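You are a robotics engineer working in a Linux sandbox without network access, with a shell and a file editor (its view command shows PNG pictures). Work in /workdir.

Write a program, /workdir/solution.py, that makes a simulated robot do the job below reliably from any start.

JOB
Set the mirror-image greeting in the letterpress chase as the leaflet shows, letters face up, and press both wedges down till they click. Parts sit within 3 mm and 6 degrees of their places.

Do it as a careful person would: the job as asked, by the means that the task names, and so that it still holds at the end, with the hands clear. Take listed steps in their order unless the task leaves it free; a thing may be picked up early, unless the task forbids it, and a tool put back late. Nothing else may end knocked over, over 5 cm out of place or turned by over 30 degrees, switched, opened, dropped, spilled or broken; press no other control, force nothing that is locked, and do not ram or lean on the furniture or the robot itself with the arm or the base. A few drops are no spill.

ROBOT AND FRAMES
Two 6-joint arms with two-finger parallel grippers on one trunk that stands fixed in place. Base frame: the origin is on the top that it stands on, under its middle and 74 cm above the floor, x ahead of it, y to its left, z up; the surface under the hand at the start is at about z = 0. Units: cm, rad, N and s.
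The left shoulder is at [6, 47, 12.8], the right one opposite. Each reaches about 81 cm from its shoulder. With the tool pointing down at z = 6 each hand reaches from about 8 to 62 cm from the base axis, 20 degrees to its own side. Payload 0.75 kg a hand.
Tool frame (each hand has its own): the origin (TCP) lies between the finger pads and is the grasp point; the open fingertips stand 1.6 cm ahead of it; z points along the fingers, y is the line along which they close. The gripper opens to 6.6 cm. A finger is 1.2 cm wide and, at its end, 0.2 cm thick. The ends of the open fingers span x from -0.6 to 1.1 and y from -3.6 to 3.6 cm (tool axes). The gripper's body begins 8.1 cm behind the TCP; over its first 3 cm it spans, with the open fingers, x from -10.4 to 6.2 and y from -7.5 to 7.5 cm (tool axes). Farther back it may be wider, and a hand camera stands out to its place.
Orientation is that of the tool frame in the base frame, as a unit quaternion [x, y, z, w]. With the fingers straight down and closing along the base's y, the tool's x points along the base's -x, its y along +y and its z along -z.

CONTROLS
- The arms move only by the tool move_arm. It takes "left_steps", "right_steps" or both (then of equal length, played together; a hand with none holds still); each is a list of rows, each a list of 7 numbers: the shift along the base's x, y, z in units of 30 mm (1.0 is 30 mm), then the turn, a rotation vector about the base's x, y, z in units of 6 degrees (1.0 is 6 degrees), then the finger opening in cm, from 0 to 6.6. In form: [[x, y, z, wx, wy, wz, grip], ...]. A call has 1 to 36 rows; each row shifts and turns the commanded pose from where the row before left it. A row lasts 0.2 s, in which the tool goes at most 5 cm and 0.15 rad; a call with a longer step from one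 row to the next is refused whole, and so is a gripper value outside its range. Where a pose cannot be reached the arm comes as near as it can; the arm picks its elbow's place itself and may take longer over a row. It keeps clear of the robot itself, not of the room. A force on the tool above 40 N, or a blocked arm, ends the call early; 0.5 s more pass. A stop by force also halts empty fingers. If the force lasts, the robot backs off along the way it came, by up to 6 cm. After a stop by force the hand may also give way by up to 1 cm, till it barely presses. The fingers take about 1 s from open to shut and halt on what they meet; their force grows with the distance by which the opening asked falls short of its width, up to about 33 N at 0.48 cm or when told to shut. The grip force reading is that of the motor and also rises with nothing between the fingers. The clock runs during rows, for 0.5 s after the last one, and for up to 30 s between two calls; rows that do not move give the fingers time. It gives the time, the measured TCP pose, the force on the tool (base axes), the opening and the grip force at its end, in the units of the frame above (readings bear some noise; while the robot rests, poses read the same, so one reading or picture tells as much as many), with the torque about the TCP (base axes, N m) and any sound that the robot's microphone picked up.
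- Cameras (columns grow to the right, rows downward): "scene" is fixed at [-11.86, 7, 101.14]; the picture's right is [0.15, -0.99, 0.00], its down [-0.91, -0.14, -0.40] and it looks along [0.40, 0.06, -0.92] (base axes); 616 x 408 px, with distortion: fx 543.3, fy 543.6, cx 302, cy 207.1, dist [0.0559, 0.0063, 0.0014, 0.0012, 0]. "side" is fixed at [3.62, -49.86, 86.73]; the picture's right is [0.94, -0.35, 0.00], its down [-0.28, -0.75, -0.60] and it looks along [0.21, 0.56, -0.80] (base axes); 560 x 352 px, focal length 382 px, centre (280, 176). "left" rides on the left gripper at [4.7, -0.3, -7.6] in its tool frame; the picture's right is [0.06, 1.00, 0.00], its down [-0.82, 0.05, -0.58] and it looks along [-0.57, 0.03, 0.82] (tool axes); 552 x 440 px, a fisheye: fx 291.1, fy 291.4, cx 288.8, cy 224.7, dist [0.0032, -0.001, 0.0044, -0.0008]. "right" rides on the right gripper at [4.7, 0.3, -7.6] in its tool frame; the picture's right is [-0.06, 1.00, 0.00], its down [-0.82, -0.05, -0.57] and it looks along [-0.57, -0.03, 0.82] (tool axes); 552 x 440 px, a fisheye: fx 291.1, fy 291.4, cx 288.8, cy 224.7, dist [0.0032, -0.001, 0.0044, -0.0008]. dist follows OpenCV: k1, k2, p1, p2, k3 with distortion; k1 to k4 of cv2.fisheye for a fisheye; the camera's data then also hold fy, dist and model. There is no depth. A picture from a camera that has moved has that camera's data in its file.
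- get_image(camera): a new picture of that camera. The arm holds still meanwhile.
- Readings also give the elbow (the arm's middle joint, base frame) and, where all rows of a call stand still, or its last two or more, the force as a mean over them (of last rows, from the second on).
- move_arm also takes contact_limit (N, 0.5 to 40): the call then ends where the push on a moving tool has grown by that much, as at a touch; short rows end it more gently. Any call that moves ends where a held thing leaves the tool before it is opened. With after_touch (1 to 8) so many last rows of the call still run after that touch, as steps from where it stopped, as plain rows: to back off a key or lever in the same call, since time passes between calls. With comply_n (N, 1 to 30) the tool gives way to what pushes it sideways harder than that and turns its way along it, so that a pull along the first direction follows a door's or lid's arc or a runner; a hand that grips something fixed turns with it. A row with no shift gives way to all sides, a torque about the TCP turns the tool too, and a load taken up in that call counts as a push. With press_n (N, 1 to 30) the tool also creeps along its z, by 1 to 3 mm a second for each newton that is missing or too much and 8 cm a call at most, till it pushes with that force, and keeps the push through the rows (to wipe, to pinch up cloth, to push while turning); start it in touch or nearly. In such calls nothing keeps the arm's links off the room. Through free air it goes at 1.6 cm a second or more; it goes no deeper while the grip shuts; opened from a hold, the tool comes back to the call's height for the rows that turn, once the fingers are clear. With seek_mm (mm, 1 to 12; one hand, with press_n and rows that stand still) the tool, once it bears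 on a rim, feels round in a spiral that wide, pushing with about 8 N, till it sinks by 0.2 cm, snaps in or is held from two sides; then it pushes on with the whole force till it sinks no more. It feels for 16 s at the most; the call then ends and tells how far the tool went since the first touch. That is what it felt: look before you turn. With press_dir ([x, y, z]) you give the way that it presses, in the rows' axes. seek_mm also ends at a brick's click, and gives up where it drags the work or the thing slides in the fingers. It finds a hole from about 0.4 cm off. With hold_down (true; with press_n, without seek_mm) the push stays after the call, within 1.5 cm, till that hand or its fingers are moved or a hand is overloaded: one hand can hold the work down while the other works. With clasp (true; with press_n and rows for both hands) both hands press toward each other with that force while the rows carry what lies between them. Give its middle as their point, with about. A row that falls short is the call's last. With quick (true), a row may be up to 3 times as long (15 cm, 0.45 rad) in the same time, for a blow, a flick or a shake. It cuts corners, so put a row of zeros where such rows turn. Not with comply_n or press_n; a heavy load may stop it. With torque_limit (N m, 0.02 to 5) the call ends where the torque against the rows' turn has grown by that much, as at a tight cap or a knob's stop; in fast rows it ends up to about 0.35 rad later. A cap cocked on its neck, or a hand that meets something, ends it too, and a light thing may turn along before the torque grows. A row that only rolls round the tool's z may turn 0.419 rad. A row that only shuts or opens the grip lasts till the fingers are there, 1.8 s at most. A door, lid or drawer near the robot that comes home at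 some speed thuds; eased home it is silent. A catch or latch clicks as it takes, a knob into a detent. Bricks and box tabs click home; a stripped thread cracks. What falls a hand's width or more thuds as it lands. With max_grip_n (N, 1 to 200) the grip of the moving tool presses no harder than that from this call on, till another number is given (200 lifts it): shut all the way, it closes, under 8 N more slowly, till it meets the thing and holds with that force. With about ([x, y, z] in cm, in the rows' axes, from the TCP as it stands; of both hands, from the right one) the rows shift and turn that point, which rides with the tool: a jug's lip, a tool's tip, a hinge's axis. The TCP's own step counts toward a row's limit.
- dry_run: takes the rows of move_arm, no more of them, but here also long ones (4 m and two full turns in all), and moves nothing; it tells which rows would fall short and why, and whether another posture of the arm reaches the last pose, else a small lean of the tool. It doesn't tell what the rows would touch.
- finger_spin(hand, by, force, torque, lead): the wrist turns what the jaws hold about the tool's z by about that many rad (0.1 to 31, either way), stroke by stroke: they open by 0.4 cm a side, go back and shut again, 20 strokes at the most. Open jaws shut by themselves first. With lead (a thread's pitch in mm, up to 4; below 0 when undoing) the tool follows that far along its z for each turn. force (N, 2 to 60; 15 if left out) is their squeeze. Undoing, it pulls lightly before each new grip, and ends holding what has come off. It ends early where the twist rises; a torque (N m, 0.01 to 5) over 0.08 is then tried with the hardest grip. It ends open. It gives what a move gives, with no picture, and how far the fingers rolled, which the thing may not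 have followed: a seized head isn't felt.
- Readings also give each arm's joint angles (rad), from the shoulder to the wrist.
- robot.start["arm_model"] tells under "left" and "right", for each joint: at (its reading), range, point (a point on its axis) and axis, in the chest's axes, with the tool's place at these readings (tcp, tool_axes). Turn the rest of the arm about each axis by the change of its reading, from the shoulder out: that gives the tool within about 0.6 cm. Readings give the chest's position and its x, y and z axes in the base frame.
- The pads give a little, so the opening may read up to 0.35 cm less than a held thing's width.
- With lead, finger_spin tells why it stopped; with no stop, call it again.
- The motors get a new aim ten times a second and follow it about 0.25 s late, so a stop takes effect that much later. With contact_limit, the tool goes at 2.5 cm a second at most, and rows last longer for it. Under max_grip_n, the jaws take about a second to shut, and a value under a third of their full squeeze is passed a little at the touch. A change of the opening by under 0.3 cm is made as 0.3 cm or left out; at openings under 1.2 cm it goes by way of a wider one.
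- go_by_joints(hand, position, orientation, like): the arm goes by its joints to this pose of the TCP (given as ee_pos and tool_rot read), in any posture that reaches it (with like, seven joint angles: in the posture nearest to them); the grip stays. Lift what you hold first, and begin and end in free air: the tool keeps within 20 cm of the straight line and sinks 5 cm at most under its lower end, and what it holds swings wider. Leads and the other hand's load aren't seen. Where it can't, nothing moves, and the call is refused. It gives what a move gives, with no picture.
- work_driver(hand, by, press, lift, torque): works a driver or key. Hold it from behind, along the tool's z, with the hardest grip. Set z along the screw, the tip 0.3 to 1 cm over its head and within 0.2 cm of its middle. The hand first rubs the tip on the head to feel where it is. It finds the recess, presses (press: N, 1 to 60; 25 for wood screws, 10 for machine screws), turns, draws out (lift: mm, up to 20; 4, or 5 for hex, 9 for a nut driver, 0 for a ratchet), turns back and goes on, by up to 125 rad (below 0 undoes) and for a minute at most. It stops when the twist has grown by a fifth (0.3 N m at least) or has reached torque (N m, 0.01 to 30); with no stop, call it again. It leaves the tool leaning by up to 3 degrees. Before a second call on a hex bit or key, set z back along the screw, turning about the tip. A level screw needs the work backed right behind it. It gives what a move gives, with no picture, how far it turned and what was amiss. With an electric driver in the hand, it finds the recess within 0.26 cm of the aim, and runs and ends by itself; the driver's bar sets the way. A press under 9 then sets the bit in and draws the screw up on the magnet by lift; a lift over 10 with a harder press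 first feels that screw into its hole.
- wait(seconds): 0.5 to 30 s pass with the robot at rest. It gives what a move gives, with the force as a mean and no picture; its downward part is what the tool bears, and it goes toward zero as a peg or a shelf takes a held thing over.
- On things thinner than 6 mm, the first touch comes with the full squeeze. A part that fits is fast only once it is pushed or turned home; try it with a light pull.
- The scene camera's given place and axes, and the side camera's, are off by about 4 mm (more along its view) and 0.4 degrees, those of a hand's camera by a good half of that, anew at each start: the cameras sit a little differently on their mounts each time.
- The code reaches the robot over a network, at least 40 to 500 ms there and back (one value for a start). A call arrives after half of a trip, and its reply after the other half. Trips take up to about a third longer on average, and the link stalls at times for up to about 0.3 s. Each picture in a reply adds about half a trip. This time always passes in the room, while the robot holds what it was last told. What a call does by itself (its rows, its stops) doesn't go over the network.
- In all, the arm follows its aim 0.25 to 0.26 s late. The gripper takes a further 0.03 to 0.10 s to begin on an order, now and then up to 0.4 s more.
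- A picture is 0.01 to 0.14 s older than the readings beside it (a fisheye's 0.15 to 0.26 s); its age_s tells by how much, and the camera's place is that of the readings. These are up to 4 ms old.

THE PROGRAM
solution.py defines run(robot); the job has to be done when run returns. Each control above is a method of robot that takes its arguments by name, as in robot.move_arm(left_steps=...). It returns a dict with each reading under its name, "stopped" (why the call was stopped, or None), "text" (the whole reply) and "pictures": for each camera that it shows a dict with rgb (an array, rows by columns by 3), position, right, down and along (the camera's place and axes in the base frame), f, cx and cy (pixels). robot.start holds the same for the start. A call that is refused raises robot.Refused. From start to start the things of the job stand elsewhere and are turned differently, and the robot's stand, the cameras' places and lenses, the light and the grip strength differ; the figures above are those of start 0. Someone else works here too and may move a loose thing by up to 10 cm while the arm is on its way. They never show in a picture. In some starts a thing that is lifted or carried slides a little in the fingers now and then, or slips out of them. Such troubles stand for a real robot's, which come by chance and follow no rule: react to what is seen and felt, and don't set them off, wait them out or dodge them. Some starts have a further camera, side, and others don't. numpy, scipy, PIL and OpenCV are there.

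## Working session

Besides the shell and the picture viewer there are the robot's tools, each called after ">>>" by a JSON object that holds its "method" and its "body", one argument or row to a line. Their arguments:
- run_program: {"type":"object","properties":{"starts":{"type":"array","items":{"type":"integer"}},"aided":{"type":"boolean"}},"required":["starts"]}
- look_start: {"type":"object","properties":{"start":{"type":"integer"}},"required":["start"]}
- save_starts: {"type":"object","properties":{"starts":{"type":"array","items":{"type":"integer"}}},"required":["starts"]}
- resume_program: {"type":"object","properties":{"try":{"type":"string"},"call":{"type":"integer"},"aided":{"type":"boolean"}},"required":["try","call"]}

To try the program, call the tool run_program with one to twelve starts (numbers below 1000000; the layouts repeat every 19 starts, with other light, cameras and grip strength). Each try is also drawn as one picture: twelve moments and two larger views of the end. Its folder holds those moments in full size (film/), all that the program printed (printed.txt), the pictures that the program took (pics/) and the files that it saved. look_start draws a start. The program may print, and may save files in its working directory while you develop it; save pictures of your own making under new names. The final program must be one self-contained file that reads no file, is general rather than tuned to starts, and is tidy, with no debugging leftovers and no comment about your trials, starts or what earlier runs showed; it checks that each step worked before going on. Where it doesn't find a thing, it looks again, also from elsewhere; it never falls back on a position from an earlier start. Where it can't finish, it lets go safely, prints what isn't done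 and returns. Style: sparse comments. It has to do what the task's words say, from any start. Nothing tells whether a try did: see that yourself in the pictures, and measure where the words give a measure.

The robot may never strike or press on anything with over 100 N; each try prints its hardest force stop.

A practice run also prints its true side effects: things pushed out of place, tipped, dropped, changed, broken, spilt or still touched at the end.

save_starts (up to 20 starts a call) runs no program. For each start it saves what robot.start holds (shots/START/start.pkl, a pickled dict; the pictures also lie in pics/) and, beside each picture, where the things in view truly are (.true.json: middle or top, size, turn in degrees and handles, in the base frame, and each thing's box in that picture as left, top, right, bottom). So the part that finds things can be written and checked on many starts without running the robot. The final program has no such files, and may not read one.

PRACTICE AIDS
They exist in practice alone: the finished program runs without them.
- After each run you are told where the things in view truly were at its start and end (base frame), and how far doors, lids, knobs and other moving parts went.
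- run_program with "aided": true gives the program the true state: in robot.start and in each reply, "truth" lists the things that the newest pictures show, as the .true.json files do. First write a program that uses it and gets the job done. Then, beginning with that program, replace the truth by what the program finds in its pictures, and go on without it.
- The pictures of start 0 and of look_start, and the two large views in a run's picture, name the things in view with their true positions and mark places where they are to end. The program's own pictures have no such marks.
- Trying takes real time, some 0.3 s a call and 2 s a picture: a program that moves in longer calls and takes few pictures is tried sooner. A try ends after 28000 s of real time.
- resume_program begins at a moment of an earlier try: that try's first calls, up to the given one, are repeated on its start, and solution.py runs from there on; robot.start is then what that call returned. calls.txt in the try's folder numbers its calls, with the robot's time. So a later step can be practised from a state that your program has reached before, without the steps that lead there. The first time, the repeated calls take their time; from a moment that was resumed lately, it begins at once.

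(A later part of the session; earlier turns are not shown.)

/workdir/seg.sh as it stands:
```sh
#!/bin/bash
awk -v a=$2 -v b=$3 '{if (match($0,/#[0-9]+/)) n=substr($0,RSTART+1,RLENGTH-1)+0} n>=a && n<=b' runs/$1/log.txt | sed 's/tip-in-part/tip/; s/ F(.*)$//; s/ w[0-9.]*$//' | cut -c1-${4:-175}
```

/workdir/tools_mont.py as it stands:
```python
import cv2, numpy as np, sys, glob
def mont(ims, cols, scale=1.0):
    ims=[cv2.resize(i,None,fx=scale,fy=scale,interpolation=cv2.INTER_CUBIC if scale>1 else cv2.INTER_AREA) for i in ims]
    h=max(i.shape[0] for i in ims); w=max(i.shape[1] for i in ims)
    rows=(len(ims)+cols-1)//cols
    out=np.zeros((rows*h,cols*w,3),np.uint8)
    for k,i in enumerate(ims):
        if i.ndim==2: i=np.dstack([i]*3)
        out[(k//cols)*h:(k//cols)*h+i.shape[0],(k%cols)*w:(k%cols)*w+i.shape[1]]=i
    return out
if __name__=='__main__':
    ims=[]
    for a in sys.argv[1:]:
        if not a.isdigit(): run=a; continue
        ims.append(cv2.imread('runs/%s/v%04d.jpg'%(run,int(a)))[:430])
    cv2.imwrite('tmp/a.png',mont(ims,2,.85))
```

View /workdir/tmp/a.png

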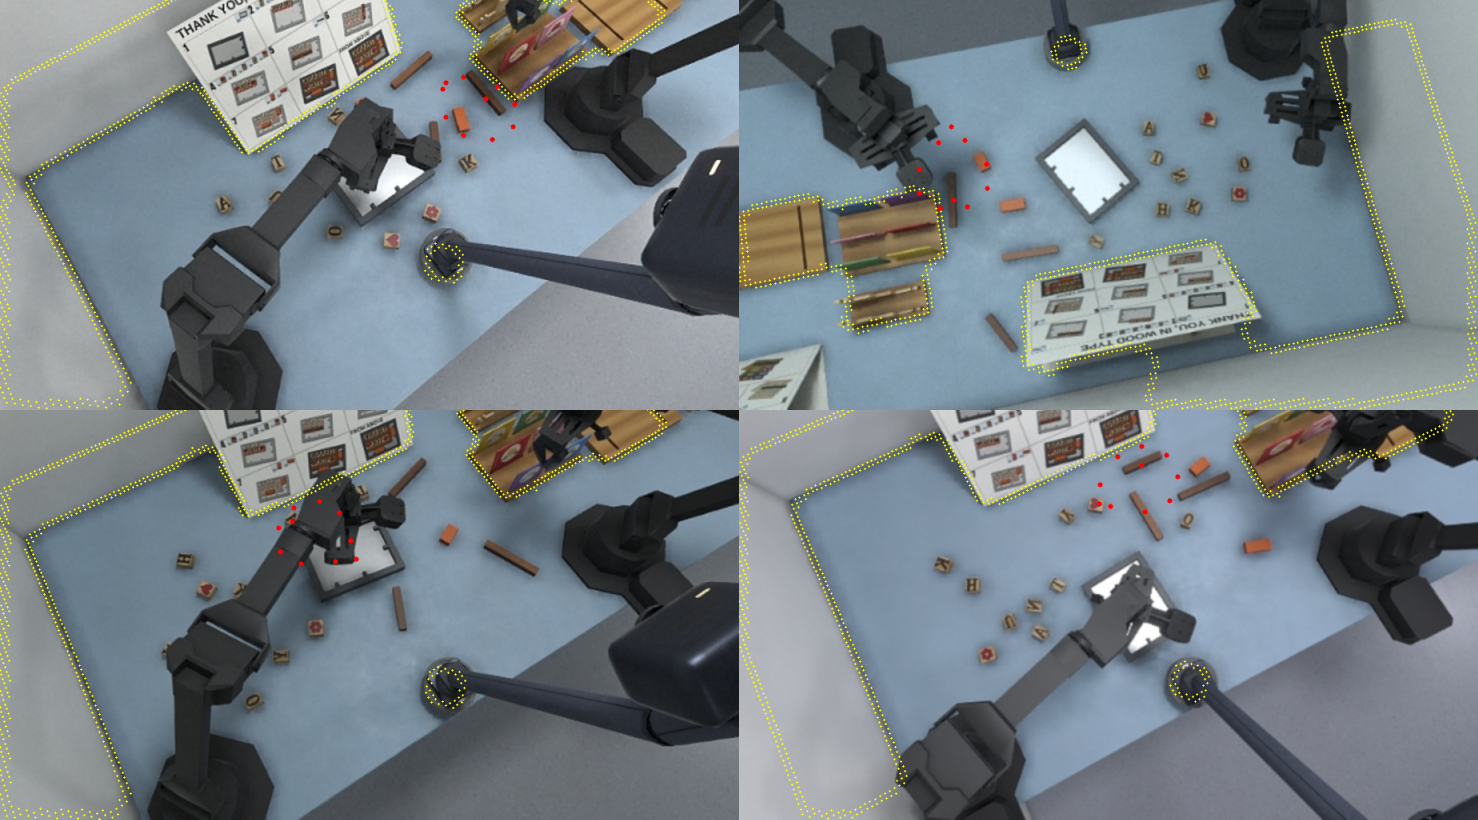

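>>> {"method": "run_program", "body": {
  "starts": [6,11,21,18,14,15,13,4,12,17,7,20],
  "aided": true
}}

```text
start 6: the program ran to its end; ended at 739 s after 477 calls; force stops 0; side effects: none; picture: runs/012_start6/film.png
truly, at the start (base frame, cm): letterpress chase middle [18.2, 11.0, 1.0], turned 178.0 degrees; type letter k block middle [20.2, 23.1, 1.2], turned -81.0 degrees; type letter n block middle [33.8, 10.2, 1.2], turned 103.0 degrees; type letter a block middle [35.3, 35.4, 1.2], turned 10.0 degrees; type letter h block middle [46.3, 9.5, 1.2], turned 136.0 degrees; type letter t block middle [33.3, 15.2, 1.2], turned 115.0 degrees; heart ornament middle [25.8, 35.5, 1.2], turned 54.0 degrees; type letter u block middle [17.7, -5.3, 1.2], turned -118.0 degrees; type letter o block middle [47.9, 22.5, 1.2], turned 22.0 degrees; type letter y block middle [48.2, 40.1, 1.2], turned 49.0 degrees; flower ornament middle [6.2, 23.3, 1.2], turned -88.0 degrees; long spacing bar middle [35.9, -11.9, 0.8], turned -87.0 degrees; long spacing bar middle [40.2, 1.5, 0.8], turned 84.0 degrees; short spacing bar middle [41.7, -13.4, 0.8], turned -65.0 degrees; long locking wedge middle [30.7, -20.4, 1.1], turned 75.0 degrees; short locking wedge middle [43.8, -29.7, 1.1], turned -82.0 degrees
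truly, at the end (base frame, cm): letterpress chase middle [18.2, 11.0, 1.0], turned 178.0 degrees; type letter k block middle [24.9, 6.3, 2.0], turned 178.0 degrees; type letter n block middle [22.3, 6.4, 2.0], turned 178.0 degrees; type letter a block middle [19.8, 6.5, 2.0], turned 178.0 degrees; type letter h block middle [17.4, 6.6, 2.0], turned 178.0 degrees; type letter t block middle [15.0, 6.7, 2.0], turned 178.0 degrees; heart ornament middle [25.0, 10.9, 2.0], turned 178.0 degrees; type letter u block middle [22.6, 11.0, 2.0], turned 178.0 degrees; type letter o block middle [20.4, 11.1, 2.0], turned 178.0 degrees; type letter y block middle [18.2, 11.2, 2.0], turned 178.0 degrees; flower ornament middle [15.7, 11.3, 2.0], turned -2.0 degrees; long spacing bar middle [20.4, 13.4, 1.6], turned 178.0 degrees; long spacing bar middle [20.2, 8.8, 1.6], turned 178.0 degrees; short spacing bar middle [13.3, 9.9, 1.6], turned -92.0 degrees; long locking wedge middle [20.4, 15.5, 1.9], turned 178.0 degrees; short locking wedge middle [11.2, 10.0, 1.9], turned -3.0 degrees
Done: the form is set and both wedges have clicked.
calls 477 sim 739 real 622 cpu 59

start 11: the program ran to its end; ended at 812 s after 536 calls; force stops 0; side effects: none; picture: runs/012_start11/film.png
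truly, at the start (base frame, cm): letterpress chase middle [40.1, -3.3, 1.0], turned -97.0 degrees; type letter k block middle [19.3, 29.1, 1.2], turned -170.0 degrees; type letter n block middle [32.5, 15.3, 1.2], turned -1.0 degrees; type letter a block middle [32.2, 24.7, 1.2], turned -167.0 degrees; type letter h block middle [50.2, 34.2, 1.2], turned -40.0 degrees; type letter t block middle [46.5, 28.8, 1.2], turned 73.0 degrees; heart ornament middle [20.6, 7.8, 1.2], turned -174.0 degrees; type letter u block middle [38.9, 25.5, 1.2], turned -36.0 degrees; type letter o block middle [19.7, 14.6, 1.2], turned 120.0 degrees; type letter y block middle [27.4, 15.6, 1.2], turned -15.0 degrees; flower ornament middle [39.6, 37.3, 1.2], turned 155.0 degrees; long spacing bar middle [21.0, -1.8, 0.8], turned 130.0 degrees; long spacing bar middle [23.8, -26.3, 0.8], turned -27.0 degrees; short spacing bar middle [33.8, -25.5, 0.8], turned -74.0 degrees; long locking wedge middle [24.0, -15.8, 1.1], turned 18.0 degrees; short locking wedge middle [53.7, -30.3, 1.1], turned 13.0 degrees
truly, at the end (base frame, cm): letterpress chase middle [40.1, -3.3, 1.0], turned -97.0 degrees; type letter k block middle [45.4, 2.9, 2.0], turned -97.0 degrees; type letter n block middle [45.0, 0.3, 2.0], turned -97.0 degrees; type letter a block middle [44.7, -2.1, 2.0], turned -97.0 degrees; type letter h block middle [44.4, -4.5, 2.0], turned 83.0 degrees; type letter t block middle [44.1, -6.9, 2.0], turned -97.0 degrees; heart ornament middle [40.8, 3.5, 2.0], turned -97.0 degrees; type letter u block middle [40.5, 1.0, 2.0], turned -97.0 degrees; type letter o block middle [40.2, -1.2, 2.0], turned 83.0 degrees; type letter y block middle [39.9, -3.3, 2.0], turned -97.0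 degrees; flower ornament middle [39.6, -5.9, 2.0], turned -97.0 degrees; long spacing bar middle [42.5, -1.5, 1.6], turned -97.0 degrees; long spacing bar middle [37.9, -1.0, 1.6], turned 83.0 degrees; short spacing bar middle [40.8, -8.3, 1.6], turned 173.0 degrees; long locking wedge middle [35.8, -0.7, 1.9], turned -97.0 degrees; short locking wedge middle [40.5, -10.4, 1.9], turned -97.0 degrees
Done: the form is set and both wedges have clicked.
calls 536 sim 812 real 669 cpu 57

start 21: the program ran to its end; ended at 869 s after 596 calls; force stops 0; side effects: none; picture: runs/012_start21/film.png
truly, at the start (base frame, cm): letterpress chase middle [29.1, -0.7, 1.0], turned 29.0 degrees; type letter k block middle [41.8, 20.7, 1.2], turned -123.0 degrees; type letter n block middle [34.4, 19.3, 1.2], turned -169.0 degrees; type letter a block middle [22.3, 14.9, 1.2], turned 72.0 degrees; type letter h block middle [41.2, 13.9, 1.2], turned 74.0 degrees; type letter t block middle [29.3, 15.2, 1.2], turned 58.0 degrees; heart ornament middle [23.0, 28.7, 1.2], turned 153.0 degrees; type letter u block middle [11.6, 30.1, 1.2], turned 90.0 degrees; type letter o block middle [34.7, 34.0, 1.2], turned 88.0 degrees; type letter y block middle [45.0, -1.9, 1.2], turned 144.0 degrees; flower ornament middle [41.1, 31.4, 1.2], turned 77.0 degrees; long spacing bar middle [29.6, -31.4, 0.8], turned -7.0 degrees; long spacing bar middle [44.7, -16.5, 0.8], turned 88.0 degrees; short spacing bar middle [60.0, -25.6, 0.8], turned 28.0 degrees; long locking wedge middle [33.5, -18.4, 1.1], turned -93.0 degrees; short locking wedge middle [22.6, -23.4, 1.1], turned 105.0 degrees
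truly, at the end (base frame, cm): letterpress chase middle [29.1, -0.6, 1.0], turned 28.0 degrees; type letter k block middle [21.0, 0.0, 2.0], turned 28.0 degrees; type letter n block middle [23.2, 1.2, 2.0], turned 29.0 degrees; type letter a block middle [25.4, 2.4, 2.0], turned 29.0 degrees; type letter h block middle [27.6, 3.6, 2.0], turned 28.0 degrees; type letter t block middle [29.6, 4.7, 2.0], turned 28.0 degrees; heart ornament middle [23.1, -4.0, 2.0], turned 28.0 degrees; type letter u block middle [25.3, -2.9, 2.0], turned 28.0 degrees; type letter o block middle [27.2, -1.8, 2.0], turned -152.0 degrees; type letter y block middle [29.2, -0.8, 2.0], turned 28.0 degrees; flower ornament middle [31.4, 0.4, 2.0], turned 28.0 degrees; long spacing bar middle [28.5, -3.8, 1.6], turned -151.0 degrees; long spacing bar middle [26.2, 0.2, 1.6], turned 28.0 degrees; short spacing bar middle [32.8, 2.8, 1.6], turned 119.0 degrees; long locking wedge middle [29.5, -5.7, 1.9], turned -152.0 degrees; short locking wedge middle [34.6, 3.8, 1.9], turned 28.0 degrees
Done: the form is set and both wedges have clicked.
calls 595 sim 868 real 753 cpu 68

start 18: the program ran to its end; ended at 791 s after 508 calls; force stops 0; side effects: none; picture: runs/012_start18/film.png
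truly, at the start (base frame, cm): letterpress chase middle [21.9, 0.0, 1.0], turned -90.0 degrees; type letter k block middle [12.3, -16.7, 1.2], turned 84.0 degrees; type letter n block middle [37.7, -0.7, 1.2], turned -168.0 degrees; type letter a block middle [34.9, 29.3, 1.2], turned -97.0 degrees; type letter h block middle [16.2, 35.9, 1.2], turned 23.0 degrees; type letter t block middle [36.0, 15.7, 1.2], turned -99.0 degrees; heart ornament middle [8.7, 6.5, 1.2], turned 138.0 degrees; type letter u block middle [29.7, 20.0, 1.2], turned 15.0 degrees; type letter o block middle [16.8, 14.5, 1.2], turned 142.0 degrees; type letter y block middle [24.8, 30.3, 1.2], turned 16.0 degrees; flower ornament middle [8.4, -3.5, 1.2], turned 121.0 degrees; long spacing bar middle [23.0, -30.9, 0.8], turned -3.0 degrees; long spacing bar middle [37.3, -21.3, 0.8], turned 97.0 degrees; short spacing bar middle [20.3, -14.4, 0.8], turned -33.0 degrees; long locking wedge middle [20.9, -21.9, 1.1], turned -25.0 degrees; short locking wedge middle [35.6, -6.8, 1.1], turned 90.0 degrees
truly, at the end (base frame, cm): letterpress chase middle [21.9, 0.0, 1.0], turned -90.0 degrees; type letter k block middle [26.3, 6.8, 2.0], turned -90.0 degrees; type letter n block middle [26.3, 4.2, 2.0], turned -90.0 degrees; type letter a block middle [26.3, 1.8, 2.0], turned -90.0 degrees; type letter h block middle [26.3, -0.7, 2.0], turned -90.0 degrees; type letter t block middle [26.3, -3.0, 2.0], turned -90.0 degrees; heart ornament middle [21.7, 6.8, 2.0], turned -90.0 degrees; type letter u block middle [21.7, 4.4, 2.0], turned -90.0 degrees; type letter o block middle [21.7, 2.2, 2.0], turned 90.0 degrees; type letter y block middle [21.7, 0.0, 2.0], turned -90.0 degrees; flower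 ornament middle [21.7, -2.5, 2.0], turned -90.0 degrees; long spacing bar middle [19.4, 2.1, 1.6], turned 90.0 degrees; long spacing bar middle [24.0, 2.1, 1.6], turned 90.0 degrees; short spacing bar middle [23.1, -4.8, 1.6], turned -180.0 degrees; long locking wedge middle [17.2, 2.0, 1.9], turned 90.0 degrees; short locking wedge middle [23.1, -7.0, 1.9], turned -90.0 degrees
Done: the form is set and both wedges have clicked.
calls 508 sim 791 real 679 cpu 64

start 14: the program ran to its end; ended at 664 s after 485 calls; force stops 0; side effects: none; picture: runs/012_start14/film.png
truly, at the start (base frame, cm): letterpress chase middle [30.2, 0.4, 1.0], turned -89.0 degrees; type letter k block middle [22.9, 26.6, 1.2], turned -103.0 degrees; type letter n block middle [10.0, 2.0, 1.2], turned -102.0 degrees; type letter a block middle [29.0, 37.7, 1.2], turned -55.0 degrees; type letter h block middle [32.1, 14.0, 1.2], turned -33.0 degrees; type letter t block middle [32.2, 22.6, 1.2], turned -96.0 degrees; heart ornament middle [28.7, 30.0, 1.2], turned 97.0 degrees; type letter u block middle [48.7, 24.2, 1.2], turned 131.0 degrees; type letter o block middle [43.0, -3.7, 1.2], turned 174.0 degrees; type letter y block middle [48.1, 12.7, 1.2], turned 42.0 degrees; flower ornament middle [41.4, 16.5, 1.2], turned 110.0 degrees; long spacing bar middle [29.9, -24.2, 0.8], turned -57.0 degrees; long spacing bar middle [43.9, -22.4, 0.8], turned 69.0 degrees; short spacing bar middle [45.0, -13.3, 0.8], turned -175.0 degrees; long locking wedge middle [11.9, -15.4, 1.1], turned -157.0 degrees; short locking wedge middle [46.4, 2.1, 1.1], turned 155.0 degrees
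truly, at the end (base frame, cm): letterpress chase middle [30.2, 0.4, 1.0], turned -89.0 degrees; type letter k block middle [34.5, 7.3, 2.0], turned -89.0 degrees; type letter n block middle [34.5, 4.7, 2.0], turned -89.0 degrees; type letter a block middle [34.6, 2.3, 2.0], turned -89.0 degrees; type letter h block middle [34.6, -0.2, 2.0], turned 91.0 degrees; type letter t block middle [34.7, -2.5, 2.0], turned -89.0 degrees; heart ornament middle [29.9, 7.2, 2.0], turned -89.0 degrees; type letter u block middle [29.9, 4.7, 2.0], turned -89.0 degrees; type letter o block middle [30.0, 2.6, 2.0], turned -89.0 degrees; type letter y block middle [30.0, 0.4, 2.0], turned -89.0 degrees; flower ornament middle [30.1, -2.2, 2.0], turned 91.0 degrees; long spacing bar middle [32.3, 2.5, 1.6], turned -89.0 degrees; long spacing bar middle [27.7, 2.4, 1.6], turned 91.0 degrees; short spacing bar middle [31.6, -4.4, 1.6], turned 1.0 degrees; long locking wedge middle [25.5, 2.3, 1.9], turned -88.0 degrees; short locking wedge middle [31.6, -6.5, 1.9], turned -88.0 degrees
Done: the form is set and both wedges have clicked.
calls 485 sim 664 real 593 cpu 57

start 15: the program ran to its end; ended at 713 s after 503 calls; force stops 0; side effects: none; picture: runs/012_start15/film.png
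truly, at the start (base frame, cm): letterpress chase middle [33.8, 1.7, 1.0], turned -98.0 degrees; type letter k block middle [38.3, 25.1, 1.2], turned -137.0 degrees; type letter n block middle [34.0, 42.4, 1.2], turned 124.0 degrees; type letter a block middle [47.7, 8.1, 1.2], turned -154.0 degrees; type letter h block middle [50.9, 32.2, 1.2], turned 142.0 degrees; type letter t block middle [45.7, -8.5, 1.2], turned 84.0 degrees; heart ornament middle [42.4, 31.2, 1.2], turned 123.0 degrees; type letter u block middle [37.9, 19.9, 1.2], turned -117.0 degrees; type letter o block middle [17.0, 33.1, 1.2], turned 1.0 degrees; type letter y block middle [22.0, 24.7, 1.2], turned -27.0 degrees; flower ornament middle [23.4, 16.0, 1.2], turned 64.0 degrees; long spacing bar middle [43.8, -19.5, 0.8], turned -71.0 degrees; long spacing bar middle [15.5, -27.2, 0.8], turned -156.0 degrees; short spacing bar middle [18.3, -0.8, 0.8], turned -24.0 degrees; long locking wedge middle [46.0, -1.5, 1.1], turned 78.0 degrees; short locking wedge middle [26.8, -19.0, 1.1], turned -153.0 degrees
truly, at the end (base frame, cm): letterpress chase middle [33.8, 1.7, 1.0], turned -98.0 degrees; type letter k block middle [39.1, 7.9, 2.0], turned -98.0 degrees; type letter n block middle [38.7, 5.3, 2.0], turned -98.0 degrees; type letter a block middle [38.4, 2.9, 2.0], turned -98.0 degrees; type letter h block middle [38.0, 0.5, 2.0], turned 82.0 degrees; type letter t block middle [37.7, -1.8, 2.0], turned -98.0 degrees; heart ornament middle [34.5, 8.5, 2.0], turned -98.0 degrees; type letter u block middle [34.2, 6.1, 2.0], turned -98.0 degrees; type letter o block middle [33.9, 3.9, 2.0], turned 82.0 degrees; type letter y block middle [33.6, 1.8, 2.0], turned -98.0 degrees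; flower ornament middle [33.2, -0.8, 2.0], turned -98.0 degrees; long spacing bar middle [36.1, 3.5, 1.6], turned 82.0 degrees; long spacing bar middle [31.6, 4.1, 1.6], turned 82.0 degrees; short spacing bar middle [34.3, -3.2, 1.6], turned 172.0 degrees; long locking wedge middle [29.4, 4.4, 1.9], turned 82.0 degrees; short locking wedge middle [34.0, -5.3, 1.9], turned 82.0 degrees
Done: the form is set and both wedges have clicked.
calls 503 sim 713 real 640 cpu 57

start 13: the program ran to its end; ended at 738 s after 504 calls; force stops 0; side effects: none; picture: runs/012_start13/film.png
truly, at the start (base frame, cm): letterpress chase middle [31.9, 0.0, 1.0], turned -90.0 degrees; type letter k block middle [16.7, 1.3, 1.2], turned 134.0 degrees; type letter n block middle [29.3, 19.7, 1.2], turned -32.0 degrees; type letter a block middle [29.3, 29.2, 1.2], turned 150.0 degrees; type letter h block middle [48.2, -3.3, 1.2], turned 39.0 degrees; type letter t block middle [10.8, 24.5, 1.2], turned 60.0 degrees; heart ornament middle [54.4, 24.0, 1.2], turned -74.0 degrees; type letter u block middle [47.7, 5.7, 1.2], turned 0.0 degrees; type letter o block middle [48.4, 25.0, 1.2], turned 167.0 degrees; type letter y block middle [19.1, 16.0, 1.2], turned -177.0 degrees; flower ornament middle [43.3, 17.9, 1.2], turned -38.0 degrees; long spacing bar middle [9.6, -11.1, 0.8], turned 112.0 degrees; long spacing bar middle [43.4, -23.1, 0.8], turned 128.0 degrees; short spacing bar middle [42.9, 5.0, 0.8], turned -94.0 degrees; long locking wedge middle [47.4, -9.8, 1.1], turned -54.0 degrees; short locking wedge middle [35.8, -23.1, 1.1], turned 175.0 degrees
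truly, at the end (base frame, cm): letterpress chase middle [31.9, 0.0, 1.0], turned -90.0 degrees; type letter k block middle [36.3, 6.9, 2.0], turned -90.0 degrees; type letter n block middle [36.3, 4.3, 2.0], turned -90.0 degrees; type letter a block middle [36.3, 1.8, 2.0], turned -90.0 degrees; type letter h block middle [36.3, -0.7, 2.0], turned 90.0 degrees; type letter t block middle [36.3, -3.0, 2.0], turned -90.0 degrees; heart ornament middle [31.7, 6.9, 2.0], turned -90.0 degrees; type letter u block middle [31.7, 4.4, 2.0], turned -90.0 degrees; type letter o block middle [31.7, 2.2, 2.0], turned 90.0 degrees; type letter y block middle [31.7, 0.0, 2.0], turned -90.0 degrees; flower ornament middle [31.7, -2.5, 2.0], turned -90.0 degrees; long spacing bar middle [29.4, 2.1, 1.6], turned 90.0 degrees; long spacing bar middle [34.0, 2.1, 1.6], turned -90.0 degrees; short spacing bar middle [33.2, -4.8, 1.6], turned 0.0 degrees; long locking wedge middle [27.2, 2.0, 1.9], turned 90.0 degrees; short locking wedge middle [33.1, -7.0, 1.9], turned 89.0 degrees
Done: the form is set and both wedges have clicked.
calls 504 sim 738 real 635 cpu 63

start 4: the program ran to its end; ended at 610 s after 460 calls; force stops 0; side effects: none; picture: runs/012_start4/film.png
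truly, at the start (base frame, cm): letterpress chase middle [33.3, 3.1, 1.0], turned -85.0 degrees; type letter k block middle [13.2, 12.1, 1.2], turned -20.0 degrees; type letter n block middle [31.4, 35.7, 1.2], turned 61.0 degrees; type letter a block middle [47.6, -3.6, 1.2], turned -95.0 degrees; type letter h block middle [56.2, 33.2, 1.2], turned -122.0 degrees; type letter t block middle [49.5, 28.3, 1.2], turned 138.0 degrees; heart ornament middle [20.5, -5.2, 1.2], turned -40.0 degrees; type letter u block middle [27.1, 22.8, 1.2], turned 97.0 degrees; type letter o block middle [21.9, -17.1, 1.2], turned -86.0 degrees; type letter y block middle [43.9, 17.5, 1.2], turned -122.0 degrees; flower ornament middle [44.1, 26.5, 1.2], turned -42.0 degrees; long spacing bar middle [42.2, -32.2, 0.8], turned 179.0 degrees; long spacing bar middle [42.4, -22.6, 0.8], turned 170.0 degrees; short spacing bar middle [45.0, -14.7, 0.8], turned -63.0 degrees; long locking wedge middle [31.6, -26.1, 1.1], turned -133.0 degrees; short locking wedge middle [25.2, -11.7, 1.1], turned -118.0 degrees
truly, at the end (base frame, cm): letterpress chase middle [33.3, 3.1, 1.0], turned -84.0 degrees; type letter k block middle [37.0, 10.4, 2.0], turned -84.0 degrees; type letter n block middle [37.3, 7.8, 2.0], turned -85.0 degrees; type letter a block middle [37.5, 5.4, 2.0], turned -85.0 degrees; type letter h block middle [37.8, 2.9, 2.0], turned 95.0 degrees; type letter t block middle [38.0, 0.6, 2.0], turned -84.0 degrees; heart ornament middle [32.5, 9.9, 2.0], turned -85.0 degrees; type letter u block middle [32.7, 7.5, 2.0], turned -84.0 degrees; type letter o block middle [32.9, 5.3, 2.0], turned 96.0 degrees; type letter y block middle [33.1, 3.1, 2.0], turned -84.0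 degrees; flower ornament middle [33.4, 0.6, 2.0], turned -84.0 degrees; long spacing bar middle [30.6, 5.0, 1.6], turned 96.0 degrees; long spacing bar middle [35.2, 5.4, 1.6], turned 96.0 degrees; short spacing bar middle [35.0, -1.6, 1.6], turned -174.0 degrees; long locking wedge middle [28.5, 4.7, 1.9], turned 97.0 degrees; short locking wedge middle [35.2, -3.7, 1.9], turned -84.0 degrees
Done: the form is set and both wedges have clicked.
calls 460 sim 610 real 559 cpu 51

start 12: the program ran to its end; ended at 700 s after 452 calls; force stops 0; side effects: none; picture: runs/012_start12/film.png
truly, at the start (base frame, cm): letterpress chase middle [32.4, 0.7, 1.0], turned -84.0 degrees; type letter k block middle [28.9, 31.0, 1.2], turned -9.0 degrees; type letter n block middle [18.3, 11.8, 1.2], turned 95.0 degrees; type letter a block middle [34.7, 16.2, 1.2], turned -80.0 degrees; type letter h block middle [14.7, 35.2, 1.2], turned 156.0 degrees; type letter t block middle [16.2, -0.9, 1.2], turned -176.0 degrees; heart ornament middle [35.8, 26.9, 1.2], turned -63.0 degrees; type letter u block middle [26.9, 19.5, 1.2], turned 135.0 degrees; type letter o block middle [16.9, 6.8, 1.2], turned -25.0 degrees; type letter y block middle [48.0, 6.9, 1.2], turned -141.0 degrees; flower ornament middle [16.0, -6.5, 1.2], turned -36.0 degrees; long spacing bar middle [47.4, -5.3, 0.8], turned 101.0 degrees; long spacing bar middle [33.2, -17.4, 0.8], turned -41.0 degrees; short spacing bar middle [35.4, -28.6, 0.8], turned 13.0 degrees; long locking wedge middle [22.3, -15.2, 1.1], turned 84.0 degrees; short locking wedge middle [45.7, -20.9, 1.1], turned 6.0 degrees
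truly, at the end (base frame, cm): letterpress chase middle [32.4, 0.7, 1.0], turned -84.0 degrees; type letter k block middle [36.1, 7.9, 2.0], turned -84.0 degrees; type letter n block middle [36.3, 5.3, 2.0], turned -84.0 degrees; type letter a block middle [36.6, 2.9, 2.0], turned -84.0 degrees; type letter h block middle [36.8, 0.4, 2.0], turned -84.0 degrees; type letter t block middle [37.0, -1.9, 2.0], turned -84.0 degrees; heart ornament middle [31.5, 7.5, 2.0], turned -84.0 degrees; type letter u block middle [31.7, 5.0, 2.0], turned -84.0 degrees; type letter o block middle [32.0, 2.8, 2.0], turned -84.0 degrees; type letter y block middle [32.2, 0.7, 2.0], turned -84.0 degrees; flower ornament middle [32.4, -1.8, 2.0], turned -84.0 degrees; long spacing bar middle [34.3, 3.0, 1.6], turned 96.0 degrees; long spacing bar middle [29.7, 2.5, 1.6], turned -84.0 degrees; short spacing bar middle [34.1, -4.0, 1.6], turned -174.0 degrees; long locking wedge middle [27.5, 2.3, 1.9], turned 96.0 degrees; short locking wedge middle [34.3, -6.1, 1.9], turned 95.0 degrees
Done: the form is set and both wedges have clicked.
calls 452 sim 700 real 597 cpu 55

start 17: the program ran to its end; ended at 650 s after 443 calls; force stops 0; side effects: none; picture: runs/012_start17/film.png
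truly, at the start (base frame, cm): letterpress chase middle [31.9, 5.0, 1.0], turned -90.0 degrees; type letter k block middle [31.1, 25.0, 1.2], turned 13.0 degrees; type letter n block middle [31.1, 41.7, 1.2], turned 42.0 degrees; type letter a block middle [44.6, 18.8, 1.2], turned -130.0 degrees; type letter h block middle [25.3, 23.4, 1.2], turned 20.0 degrees; type letter t block middle [12.2, 3.0, 1.2], turned -139.0 degrees; heart ornament middle [37.7, 34.2, 1.2], turned 133.0 degrees; type letter u block middle [42.5, 5.0, 1.2], turned 148.0 degrees; type letter o block middle [48.8, 32.7, 1.2], turned -12.0 degrees; type letter y block middle [20.7, 36.8, 1.2], turned 91.0 degrees; flower ornament middle [21.9, 29.8, 1.2], turned -152.0 degrees; long spacing bar middle [16.6, -24.3, 0.8], turned 4.0 degrees; long spacing bar middle [37.7, -15.9, 0.8], turned -61.0 degrees; short spacing bar middle [53.6, -23.5, 0.8], turned -111.0 degrees; long locking wedge middle [21.6, -11.6, 1.1], turned -41.0 degrees; short locking wedge middle [19.9, 1.4, 1.1], turned -54.0 degrees
truly, at the end (base frame, cm): letterpress chase middle [31.9, 5.0, 1.0], turned -90.0 degrees; type letter k block middle [36.3, 11.8, 2.0], turned -90.0 degrees; type letter n block middle [36.3, 9.2, 2.0], turned -90.0 degrees; type letter a block middle [36.3, 6.8, 2.0], turned -90.0 degrees; type letter h block middle [36.3, 4.3, 2.0], turned -90.0 degrees; type letter t block middle [36.3, 2.0, 2.0], turned -90.0 degrees; heart ornament middle [31.7, 11.8, 2.0], turned -90.0 degrees; type letter u block middle [31.7, 9.4, 2.0], turned -90.0 degrees; type letter o block middle [31.7, 7.2, 2.0], turned -90.0 degrees; type letter y block middle [31.7, 5.0, 2.0], turned -90.0 degrees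; flower ornament middle [31.7, 2.4, 2.0], turned -90.0 degrees; long spacing bar middle [29.4, 7.1, 1.6], turned -90.0 degrees; long spacing bar middle [34.0, 7.1, 1.6], turned 90.0 degrees; short spacing bar middle [33.2, 0.2, 1.6], turned -180.0 degrees; long locking wedge middle [27.3, 7.0, 1.9], turned -89.0 degrees; short locking wedge middle [33.1, -2.0, 1.9], turned -89.0 degrees
Done: the form is set and both wedges have clicked.
calls 443 sim 650 real 577 cpu 49

start 7: the program ran to its end; ended at 678 s after 534 calls; force stops 0; side effects: none; picture: runs/012_start7/film.png
truly, at the start (base frame, cm): letterpress chase middle [31.7, 7.1, 1.0], turned 180.0 degrees; type letter k block middle [27.6, 31.2, 1.2], turned 124.0 degrees; type letter n block middle [12.6, 27.2, 1.2], turned 117.0 degrees; type letter a block middle [44.2, 20.1, 1.2], turned -112.0 degrees; type letter h block middle [14.4, 2.6, 1.2], turned 93.0 degrees; type letter t block middle [29.4, 42.5, 1.2], turned 58.0 degrees; heart ornament middle [23.9, 41.8, 1.2], turned 52.0 degrees; type letter u block middle [16.6, 9.2, 1.2], turned -117.0 degrees; type letter o block middle [33.3, 31.8, 1.2], turned 60.0 degrees; type letter y block middle [37.4, 23.1, 1.2], turned -112.0 degrees; flower ornament middle [7.6, 4.4, 1.2], turned -58.0 degrees; long spacing bar middle [12.3, -15.4, 0.8], turned -79.0 degrees; long spacing bar middle [35.2, -20.6, 0.8], turned 32.0 degrees; short spacing bar middle [40.2, -7.9, 0.8], turned 114.0 degrees; long locking wedge middle [29.0, -13.4, 1.1], turned -172.0 degrees; short locking wedge middle [23.6, -23.3, 1.1], turned -170.0 degrees
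truly, at the end (base frame, cm): letterpress chase middle [31.7, 7.1, 1.0], turned 180.0 degrees; type letter k block middle [38.5, 2.7, 2.0], turned 180.0 degrees; type letter n block middle [35.9, 2.7, 2.0], turned 180.0 degrees; type letter a block middle [33.5, 2.7, 2.0], turned 180.0 degrees; type letter h block middle [31.0, 2.7, 2.0], turned 180.0 degrees; type letter t block middle [28.7, 2.7, 2.0], turned 180.0 degrees; heart ornament middle [38.5, 7.3, 2.0], turned 180.0 degrees; type letter u block middle [36.0, 7.3, 2.0], turned 180.0 degrees; type letter o block middle [33.9, 7.3, 2.0], turned 0.0 degrees; type letter y block middle [31.7, 7.3, 2.0], turned 180.0 degrees; flower ornament middle [29.1, 7.3, 2.0], turned 0.0 degrees; long spacing bar middle [33.8, 9.6, 1.6], turned 0.0 degrees; long spacing bar middle [33.8, 5.0, 1.6], turned 0.0 degrees; short spacing bar middle [26.8, 5.8, 1.6], turned 90.0 degrees; long locking wedge middle [33.7, 11.7, 1.9], turned 0.0 degrees; short locking wedge middle [24.7, 5.9, 1.9], turned 180.0 degrees
Done: the form is set and both wedges have clicked.
calls 534 sim 678 real 604 cpu 59

start 20: the program ran to its end; ended at 599 s after 452 calls; force stops 0; side effects: none; picture: runs/012_start20/film.png
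truly, at the start (base frame, cm): letterpress chase middle [15.8, 12.8, 1.0], turned 10.0 degrees; type letter k block middle [22.9, 25.7, 1.2], turned 165.0 degrees; type letter n block middle [43.4, 32.8, 1.2], turned 170.0 degrees; type letter a block middle [29.0, 34.1, 1.2], turned -9.0 degrees; type letter h block middle [48.8, 36.0, 1.2], turned -106.0 degrees; type letter t block middle [28.6, 24.8, 1.2], turned 72.0 degrees; heart ornament middle [36.7, 16.2, 1.2], turned -77.0 degrees; type letter u block middle [12.7, 25.2, 1.2], turned 121.0 degrees; type letter o block middle [35.2, 42.4, 1.2], turned -154.0 degrees; type letter y block middle [23.7, 33.7, 1.2], turned 70.0 degrees; flower ornament middle [39.3, 7.6, 1.2], turned 95.0 degrees; long spacing bar middle [30.9, -6.6, 0.8], turned -35.0 degrees; long spacing bar middle [30.7, 15.7, 0.8], turned -107.0 degrees; short spacing bar middle [47.0, -18.2, 0.8], turned -135.0 degrees; long locking wedge middle [31.6, 3.8, 1.1], turned -71.0 degrees; short locking wedge middle [21.1, -11.7, 1.1], turned 11.0 degrees
truly, at the end (base frame, cm): letterpress chase middle [15.8, 12.8, 1.0], turned 10.0 degrees; type letter k block middle [8.3, 16.0, 2.0], turned 10.0 degrees; type letter n block middle [10.9, 16.4, 2.0], turned 10.0 degrees; type letter a block middle [13.3, 16.8, 2.0], turned 10.0 degrees; type letter h block middle [15.7, 17.2, 2.0], turned -170.0 degrees; type letter t block middle [18.0, 17.6, 2.0], turned 10.0 degrees; heart ornament middle [9.1, 11.5, 2.0], turned 10.0 degrees; type letter u block middle [11.5, 11.9, 2.0], turned 10.0 degrees; type letter o block middle [13.7, 12.2, 2.0], turned -170.0 degrees; type letter y block middle [15.8, 12.6, 2.0], turned 10.0 degrees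; flower ornament middle [18.3, 13.0, 2.0], turned -170.0 degrees; long spacing bar middle [13.4, 14.5, 1.6], turned -170.0 degrees; long spacing bar middle [14.2, 10.0, 1.6], turned 10.0 degrees; short spacing bar middle [20.3, 14.9, 1.6], turned -80.0 degrees; long locking wedge middle [14.6, 7.9, 1.9], turned 10.0 degrees; short locking wedge middle [22.5, 15.2, 1.9], turned 10.0 degrees
Done: the form is set and both wedges have clicked.
calls 452 sim 599 real 557 cpu 53
```

```bash
cd /workdir && cp -r src src_v4 && python sumlog.py 012 | cut -c1-600; for d in runs/012_*; do grep END $d/log.txt | sed 's/.*END \([A-Za-z0-9]*\) .*true(\(.*\)) y\(.*\) t.*/\1 \2 \3/' | awk -v d=$d '{r=sqrt($2*$2+$3*$3); if(r>m){m=r;n=$1}; a=($5<0?-$5:$5); if(a>y)y=a} END{print d,"worst",n,m,"yaw",y}'; done
```

```text
012_start11 OVERVIEW@2 | K@36 pl i | N@58 pl PUT_DOWN@69 pr i | A@101 pl PUT_DOWN@113 pr i | H@144 pl PUT_DOWN@155 pr i | T@186 pl PUT_DOWN@197 pr i | b1@229 pr i | he@253 sh pl i | U@290 pl i | O@312 [dry] pl i | Y@343 sh pl i | fl@379 pl i | b2@400 pr i | b3@427 sh pr i | w1@459 sh pr i | w2@496 pr i | PRESS SNAP | PRESS SNAP ?
012_start12 OVERVIEW@2 | K@31 pl i | N@52 pl i | A@73 pl i | H@95 pl i | T@119 pl i | b1@141 pl PUT_DOWN@151 pl i | he@181 sh pl i | U@214 pl i | O@236 pl i | Y@258 pl PUT_DOWN@268 pl i | fl@297 pl i | b2@322 pr i | b3@344 sh pr i | w1@379 sh pr i | w2@413 pr i | PRESS SNAP | PRESS SNAP ?
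012_start13 OVERVIEW@2 | K@41 pl i | N@66 pl i | A@87 pl i | H@109 pr u121 i u125 u130 u138 | T@142 pl i | b1@167 pr i | he@189 sh pl i | U@226 sh u229 CONFIRM@229 ? sh pl i | O@268 pl u279 i | Y@291 pl i | fl@312 pl i | b2@334 sh sh pr i | b3@380 sh [dry] pl i | w1@418 sh sh pr i | w2@464 pr i | PRESS SNAP | PRESS SNAP ?
012_start14 OVERVIEW@2 | K@32 pl i | N@54 pl i | A@77 pl i | H@97 pl i | T@118 pl pl i | b1@147 pr i | he@169 sh pl i | U@205 pl i | O@229 pr i | Y@253 pl i | fl@276 pl i | b2@298 sh sh sh sh pr i | b3@360 sh pr i | w1@390 sh pr i | w2@422 pl PUT_DOWN@433 pr i | PRESS SNAP | PRESS SNAP ?
012_start15 OVERVIEW@2 | K@30 pl i | N@52 pl i | A@75 [dry] pl PUT_DOWN@87 pl i | H@117 pl i | T@139 pr PUT_DOWN@150 pr i | b1@179 pr i | he@204 sh pl i | U@239 pl i | O@260 pl i | Y@283 pl i | fl@305 pl i | b2@329 sh sh sh sh pr i | b3@396 sh pr i | w1@429 sh pr i | w2@462 pr i | PRESS SNAP | PRESS SNAP ?
012_start17 OVERVIEW@2 | K@36 pl i | N@58 pl i | A@79 pl i | H@100 pl i | T@121 pl i | b1@144 pr i | he@169 sh pl i | U@203 pl i | O@225 pl i | Y@247 pl i | fl@268 sh pl i | b2@300 sh pr i | b3@334 sh pr i | w1@371 sh pr i | w2@404 pr i | PRESS SNAP | PRESS SNAP ?
012_start18 OVERVIEW@2 OVERVIEW@32 [51 left hand out of reach, approached as far as the arm can: row 27 (row 27: the arm would me] | K@65 pr i | N@87 [dry] pl i | A@112 pl i | H@135 [dry] [dry] pl PUT_DOWN@149 pl i | T@180 pl i | b1@202 sh pr i | he@238 sh pl i | U@271 pl i | O@294 pl i | Y@316 pl i | fl@338 pl i | b2@362 pr PUT_DOWN@375 pr i | b3@405 sh pr i | w1@437 sh pr i | w2@468 pr i | PRESS SNAP | PRESS SNAP ?
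012_start20 OVERVIEW@2 | K@37 pl i | N@60 pl i | A@82 pl i | H@103 pl i | T@126 pl i | b1@147 pl i | he@169 sh pl i | U@201 pl i | O@224 pl i | Y@248 pl i | fl@269 pl PUT_DOWN@279 pl i | b2@308 pl i | b3@330 sh pr i | w1@367 sh pl i | w2@401 pl i | PRESS SNAP sh | PRESS SNAP ?
012_start21 OVERVIEW@2 OVERVIEW@30 [50 left hand out of reach, approached as far as the arm can: row 21 (row 21: the arm would me] | K@63 pl i | N@89 pl i | A@111 pl i | H@133 pl i | T@157 pl i | b1@178 pr i | he@201 sh pl i | U@239 pl i | O@262 pl i | Y@285 [dry] [dry] pr PUT_DOWN@301 pr i | fl@330 pl i | b2@356 sh sh sh pr PUT_DOWN@399 pr i | b3@428 sh pr i | w1@463 sh pr i | w2@499 sh CONFIRM@510 ? pr PUT_DOWN@522 | w1@530 pr i | w2@553 pr i | PRESS SNAP | PRESS SNAP ?
012_start4 OVERVIEW@2 | K@36 pl i | N@62 pl i | A@83 pr PUT_DOWN@96 pl i | H@129 pl i | T@152 pl i | b1@174 pr i | he@200 sh pl i | U@235 pl i | O@256 pr i | Y@278 pl i | fl@304 pl i | b2@329 pr i | b3@352 sh pr i | w1@386 sh pr i | w2@418 pr i | PRESS SNAP | PRESS SNAP ?
012_start6 OVERVIEW@2 | K@35 pl i | N@59 pl i | A@80 pl i | H@102 pl PUT_DOWN@112 pl i | T@142 pl i | b1@165 pl i | he@188 sh pl i | U@222 pl i | O@244 pl i | Y@265 pl i | fl@289 pl i | b2@310 pl i | b3@332 sh pr i | w1@368 sh sh pr PUT_DOWN@404 pl i | w2@434 pr i | PRESS SNAP | PRESS SNAP ?
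012_start7 OVERVIEW@2 OVERVIEW@34 | K@60 pl i | N@85 pl PUT_DOWN@95 pl i | A@126 pl i | H@147 pl i | T@168 pl i | b1@189 pr i | he@213 sh pl i | U@249 pl i | O@270 pl i | Y@292 pl i | fl@314 [dry] pl [323 left hand out of reach, approached as far as the arm can: row 3 (row 3: the arm would meet] [dry] pl PUT_DOWN@339 pl i | b2@368 pl i | b3@389 sh pr i | w1@423 sh sh pr PUT_DOWN@461 pl i | w2@493 pr i | PRESS SNAP | PRESS SNAP ?
runs/012_start11 worst T 0.12 yaw 
runs/012_start12 worst T 0.148661 yaw 1
runs/012_start13 worst w1 0.107703 yaw 1
runs/012_start14 worst w1 0.0921954 yaw 1
runs/012_start15 worst w1 0.131529 yaw 
runs/012_start17 worst w2 0.10198 yaw 1
runs/012_start18 worst b3 0.110454 yaw 
runs/012_start20 worst w2 0.111803 yaw 
runs/012_start21 worst N 0.111803 yaw 1
runs/012_start4 worst b3 0.1253 yaw 1
runs/012_start6 worst A 0.08544 yaw 1
runs/012_start7 worst b3 0.110454 yaw 
```

```bash
cd /workdir && ./seg.sh 012_start21 484 516 190 | grep -v "grip " ; echo; grep -B3 -A3 "out of reach" runs/012_start{18,7}/log.txt | cut -c1-330; echo; grep -A14 -m1 "PRESS" runs/012_start20/log.txt | cut -c1-170
```

```text
  #484 go r (33.2 -19.1 1.4) miss(-0.02 0.07 -0.07) (-0.3 0.2 0.1)
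  #486 go r (33.1 -19.1 6.2) miss(-0.13 -0.02 0.22) (-0.1 -0.3 -0.1)
  #487 look r ch:166/0.74 fl:19/0.32 w1:41/0.90 tip(0.14 -0.00 1.20) lean0.1
#487 t715 INSERT right w1 (-2.0 -4.6 0.8)
  #488 go r (29.1 -6.2 6.2) miss(-0.30 0.28 -0.17) (-0.1 -0.0 0.1)
  #489 look r ch:439/0.90 w1:42/0.86 w1 est(-0.32 0.20 4.03) y0.3 t0.2 true(-0.22 0.14 4.00) y1 t0 tip(0.13 0.00 1.19) lean0.1
  #490 go r (29.1 -6.2 4.1) miss(0.20 -0.08 -0.02) (-0.1 0.1 -0.0)
  #491 look r ch:387/0.87 w1:42/0.88 w1 est(0.17 -0.11 2.07) y-0.0 t0.2 true(0.31 -0.14 2.10) y0 t0 tip(0.13 -0.00 1.19) lean0.2
  #492 go r (29.1 -6.2 4.1) miss(0.04 -0.02 -0.25) (-0.2 0.1 -0.0)
  #493 go r (29.1 -6.2 4.1) miss(-0.09 0.01 -0.01) (0.1 0.2 -0.1)
  #494 go r (29.1 -6.2 2.3) miss(0.01 0.07 0.20) (0.5 -0.2 0.0)
  #495 look r ch:328/0.80 w1:39/0.90 w1 est(-0.02 0.04 0.55) y0.0 t0.6 true(0.13 -0.05 0.50) y0 t1 tip(0.13 -0.00 1.18) lean0.3
#495 t725 RELEASE right
  #498 go r (29.1 -6.1 6.2) miss(0.10 -0.04 0.07) (0.2 -0.0 -0.1)
  #499 look r ch:532/0.89 w1:37/0.97 w1 est(-0.06 -0.07 0.12) y-0.1 t0.0 true(0.09 -0.14 0.10) y0 t0
#499 t730 SET
#499 t730 SHOVE b3 up
  #500 go r (35.1 -2.5 5.2) miss(-0.04 -0.26 0.11) (0.3 0.1 -0.1)
  #501 look r ch:305/0.91 b3:41/1.00 b3 est(0.03 -0.17 0.00) y0.3 t0.0 true(0.11 -0.18 0.00) y1 t0
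  #502 go r (35.1 -2.5 3.7) miss(0.01 0.19 0.04) (0.1 -0.1 -0.0)
  #503 go r (35.1 -2.5 1.7) miss(-0.04 0.06 -0.12) (0.1 0.1 0.1)
  #504 go r (34.7 -1.9 1.7) miss(0.14 -0.36 -0.07) (-0.6 0.2 -0.2)
  #505 go r (34.7 -1.9 1.7) miss(0.14 -0.37 -0.06) (-0.5 0.2 -0.4)
  #506 go r (34.7 -1.9 1.7) miss(0.13 -0.36 -0.04) (-0.5 0.2 -0.4)
  #507 go r (34.9 -2.3 1.7) miss(-0.10 0.05 -0.20) (-0.2 0.1 0.0)
  #508 go r (34.9 -2.3 6.2) miss(-0.06 -0.01 -0.35) (-0.6 0.2 -0.0)
  #510 look r ch:377/0.90 b2:21/0.62 b3:48/1.00 b3 est(0.11 -0.09 0.00) y1.1 t0.0 true(0.16 -0.09 0.00) y1 t0
#510 t746 SET
#510 t746 CONFIRM b2
#510 t746 INSPECT (29.2 -3.8 0.8) b2
  #511 go r (29.2 -3.8 9.0) miss(-0.14 0.07 -0.10) (-0.2 -0.1 0.0)
  #512 look r ch:671/0.92 b2:52/0.83 b2 est(1.20 -0.00 0.00) y0.1 t0.0 true(0.08 -0.05 0.00) y0 t0
#512 t749 SET
  plans [(14.3, 'r', 'relay'), (14.5, 'r', 'relay'), (17.9, 'r', 'relay')]
#514 t749 PICK right w1 (-0.4 0.0 3.0)lean0 yaw180
  #515 go r (29.2 -6.2 6.2) miss(0.20 -0.03 0.14) (0.1 0.1 -0.1)
  #516 look r ch:543/0.89 w1:41/0.83 w1 est(-0.04 -0.06 0.12) y-0.1 t0.0 true(0.09 -0.14 0.10) y0 t0

runs/012_start18/log.txt-  #49 look l ch:215/0.82
runs/012_start18/log.txt-#49 t95 INSPECT (16.0 40.0 1.2)
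runs/012_start18/log.txt-  #50 go l (37.9 26.4 16.1) miss(-0.17 -0.10 0.03) (-0.1 -0.2 0.1) w6.59 F(11 -7 2)
runs/012_start18/log.txt:   #51 move_arm says: left hand out of reach, approached as far as the arm can: row 27 (row 27: the arm would meet the robot's body; short by 0.3 cm and 0.035 rad)
runs/012_start18/log.txt-  #52 go l (12.7 42.3 16.0) miss(0.22 -0.16 -0.32) (1.3 -1.5 -1.9) w6.59 F(1 2 3)
runs/012_start18/log.txt-  #53 look l fi:84/0.50
runs/012_start18/log.txt-#53 t105 INSPECT (16.0 -8.0 1.2)
--
runs/012_start7/log.txt-  #320 look l fl:64/1.00 tip-in-part(0.17 0.21 6.42) lean8.3
runs/012_start7/log.txt-  #321 go l (7.8 4.7 3.1) miss(-0.10 0.24 -0.11) (-0.1 0.0 0.3) w4.99 F(1 -2 5)
runs/012_start7/log.txt-  #322 look l fl:63/0.98 tip-in-part(-0.27 0.05 3.06) lean8.3
runs/012_start7/log.txt:   #323 move_arm says: left hand out of reach, approached as far as the arm can: row 3 (row 3: the arm would meet the robot's body; short by 0.8 cm and 0.0 rad)
runs/012_start7/log.txt-  #324 go l (7.8 4.7 1.4) miss(-0.15 0.09 0.52) (0.2 -0.1 0.4) w4.97 F(1 0 4)
runs/012_start7/log.txt-#325 t419 SET fl
runs/012_start7/log.txt-  plans [(6.7, 'l', 'in'), (6.8, 'l', 'in'), (9.8, 'l', 'in')]

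#423 t553 PRESS w1
  #424 go l (14.8 7.8 6.2) miss(0.06 0.20 -0.17) (0.8 -0.5 0.2) w0.00 F(-2 11 -1)
  #425 look l ch:434/0.93 w1:24/1.00 w1 est(-0.02 -0.05 0.12) y0.1 t0.0 true(-0.11 -0.10 0.10) y0 t0
  #426 go l (14.8 7.8 3.5) miss(0.15 -0.18 -0.11) (-0.4 -0.4 0.1) w0.00 F(0 -2 5)
  #427 go l (14.8 7.8 3.5) miss(0.00 -0.08 0.01) (-0.1 -0.0 0.2) w0.00 F(-1 6 -4)
   #428 move_arm says: heard: snap
  #430 go l (14.9 7.3 6.2) miss(0.01 -0.27 -0.12) (0.2 0.0 -0.0) w0.00 F(0 -1 -6)
#430 t563 SHOVE b3 up
  #431 go l (21.5 9.5 5.2) miss(0.04 -0.04 0.05) (0.1 0.1 -0.1) w0.00 F(0 -1 4)
  #432 look l ch:327/0.85 b3:41/0.95 b3 est(0.03 -0.19 0.00) y-0.1 t0.0 true(0.07 -0.24 0.00) y0 t0
  #433 go l (21.5 9.5 3.7) miss(0.05 -0.07 0.24) (-0.0 -0.1 -0.1) w0.00 F(1 -1 4)
  #434 go l (21.5 9.5 1.7) miss(0.01 0.03 0.01) (-0.0 0.0 -0.1) w0.00 F(0 -1 5)
  #435 go l (21.4 10.2 1.7) miss(-0.09 -0.21 0.21) (-0.8 -0.3 -0.2) w0.00 F(3 -10 -3)
  #436 go l (21.4 10.2 1.7) miss(-0.07 -0.22 0.18) (-0.6 -0.0 0.0) w0.00 F(-2 6 2)
  #437 go l (21.4 10.2 1.7) miss(-0.02 -0.29 0.06) (-1.2 -0.5 -0.1) w0.00 F(4 -8 2)
```

```bash
cd /workdir && ./seg.sh 012_start13 119 141 170 | grep -E "look|INSERT|RELEASE"; ./seg.sh 012_start13 227 231 170 | grep look;  python tools_mont.py 012_start13 121 125 229 279
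```

```text
  #121 look r ch:21/0.67 H:39/0.31 tip(0.04 0.00 0.99) lean24.1 UNSEEN
#121 t180 INSERT right H (0.7 4.4 0.8)
  #123 look r ch:122/0.76 H:28/0.64 H est(0.60 -1.17 4.40) y0.3 t0.2 true(0.54 -1.21 4.40) y1 t0 tip(0.02 0.00 0.96) lean24.2
  #125 look r ch:112/0.81 H:31/0.52 H est(0.57 -0.87 2.60) y0.2 t0.4 true(0.54 -0.81 2.60) y0 t0 tip(0.02 0.00 0.96) lean24.2 UNSEEN
  #128 look r ch:122/0.80 A:13/0.23 H:28/0.61 H est(0.50 -0.63 4.56) y-0.2 t0.4 true(0.44 -0.61 4.50) y0 t0 tip(0.01 0.00 0.97) lean24.1
  #130 look r ch:110/0.79 H:34/0.53 H est(0.56 -0.62 2.88) y-0.2 t0.4 true(0.54 -0.61 2.80) y0 t0 tip(0.01 0.00 0.97) lean24.1 UNSEEN
  #133 look r ch:124/0.85 H:29/0.66 H est(0.46 -0.68 4.47) y0.0 t0.2 true(0.44 -0.71 4.40) y0 t0 tip(0.01 0.00 0.96) lean24.0
  #135 look r ch:108/0.81 H:33/0.58 b3:27/0.63 H est(0.54 -0.74 2.81) y-0.0 t0.2 true(0.54 -0.71 2.80) y0 t0 tip(0.02 -0.00 0.96) lean24.0
  #138 look r ch:95/0.82 H:31/0.52 fl:14/0.43 b3:17/0.53 H est(0.04 0.00 0.59) y-0.1 t0.2 true(0.04 -0.01 0.60) y0 t0 tip(0.02 -0.00 0.96) lean24.0 UNSEEN
#138 t198 RELEASE right
  #229 look r ch:119/0.47 b1:43/0.23 b1 est(1.08 0.15 0.00) y-0.1 t0.0 true(0.31 -0.01 0.00) y0 t0 UNSEEN
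```

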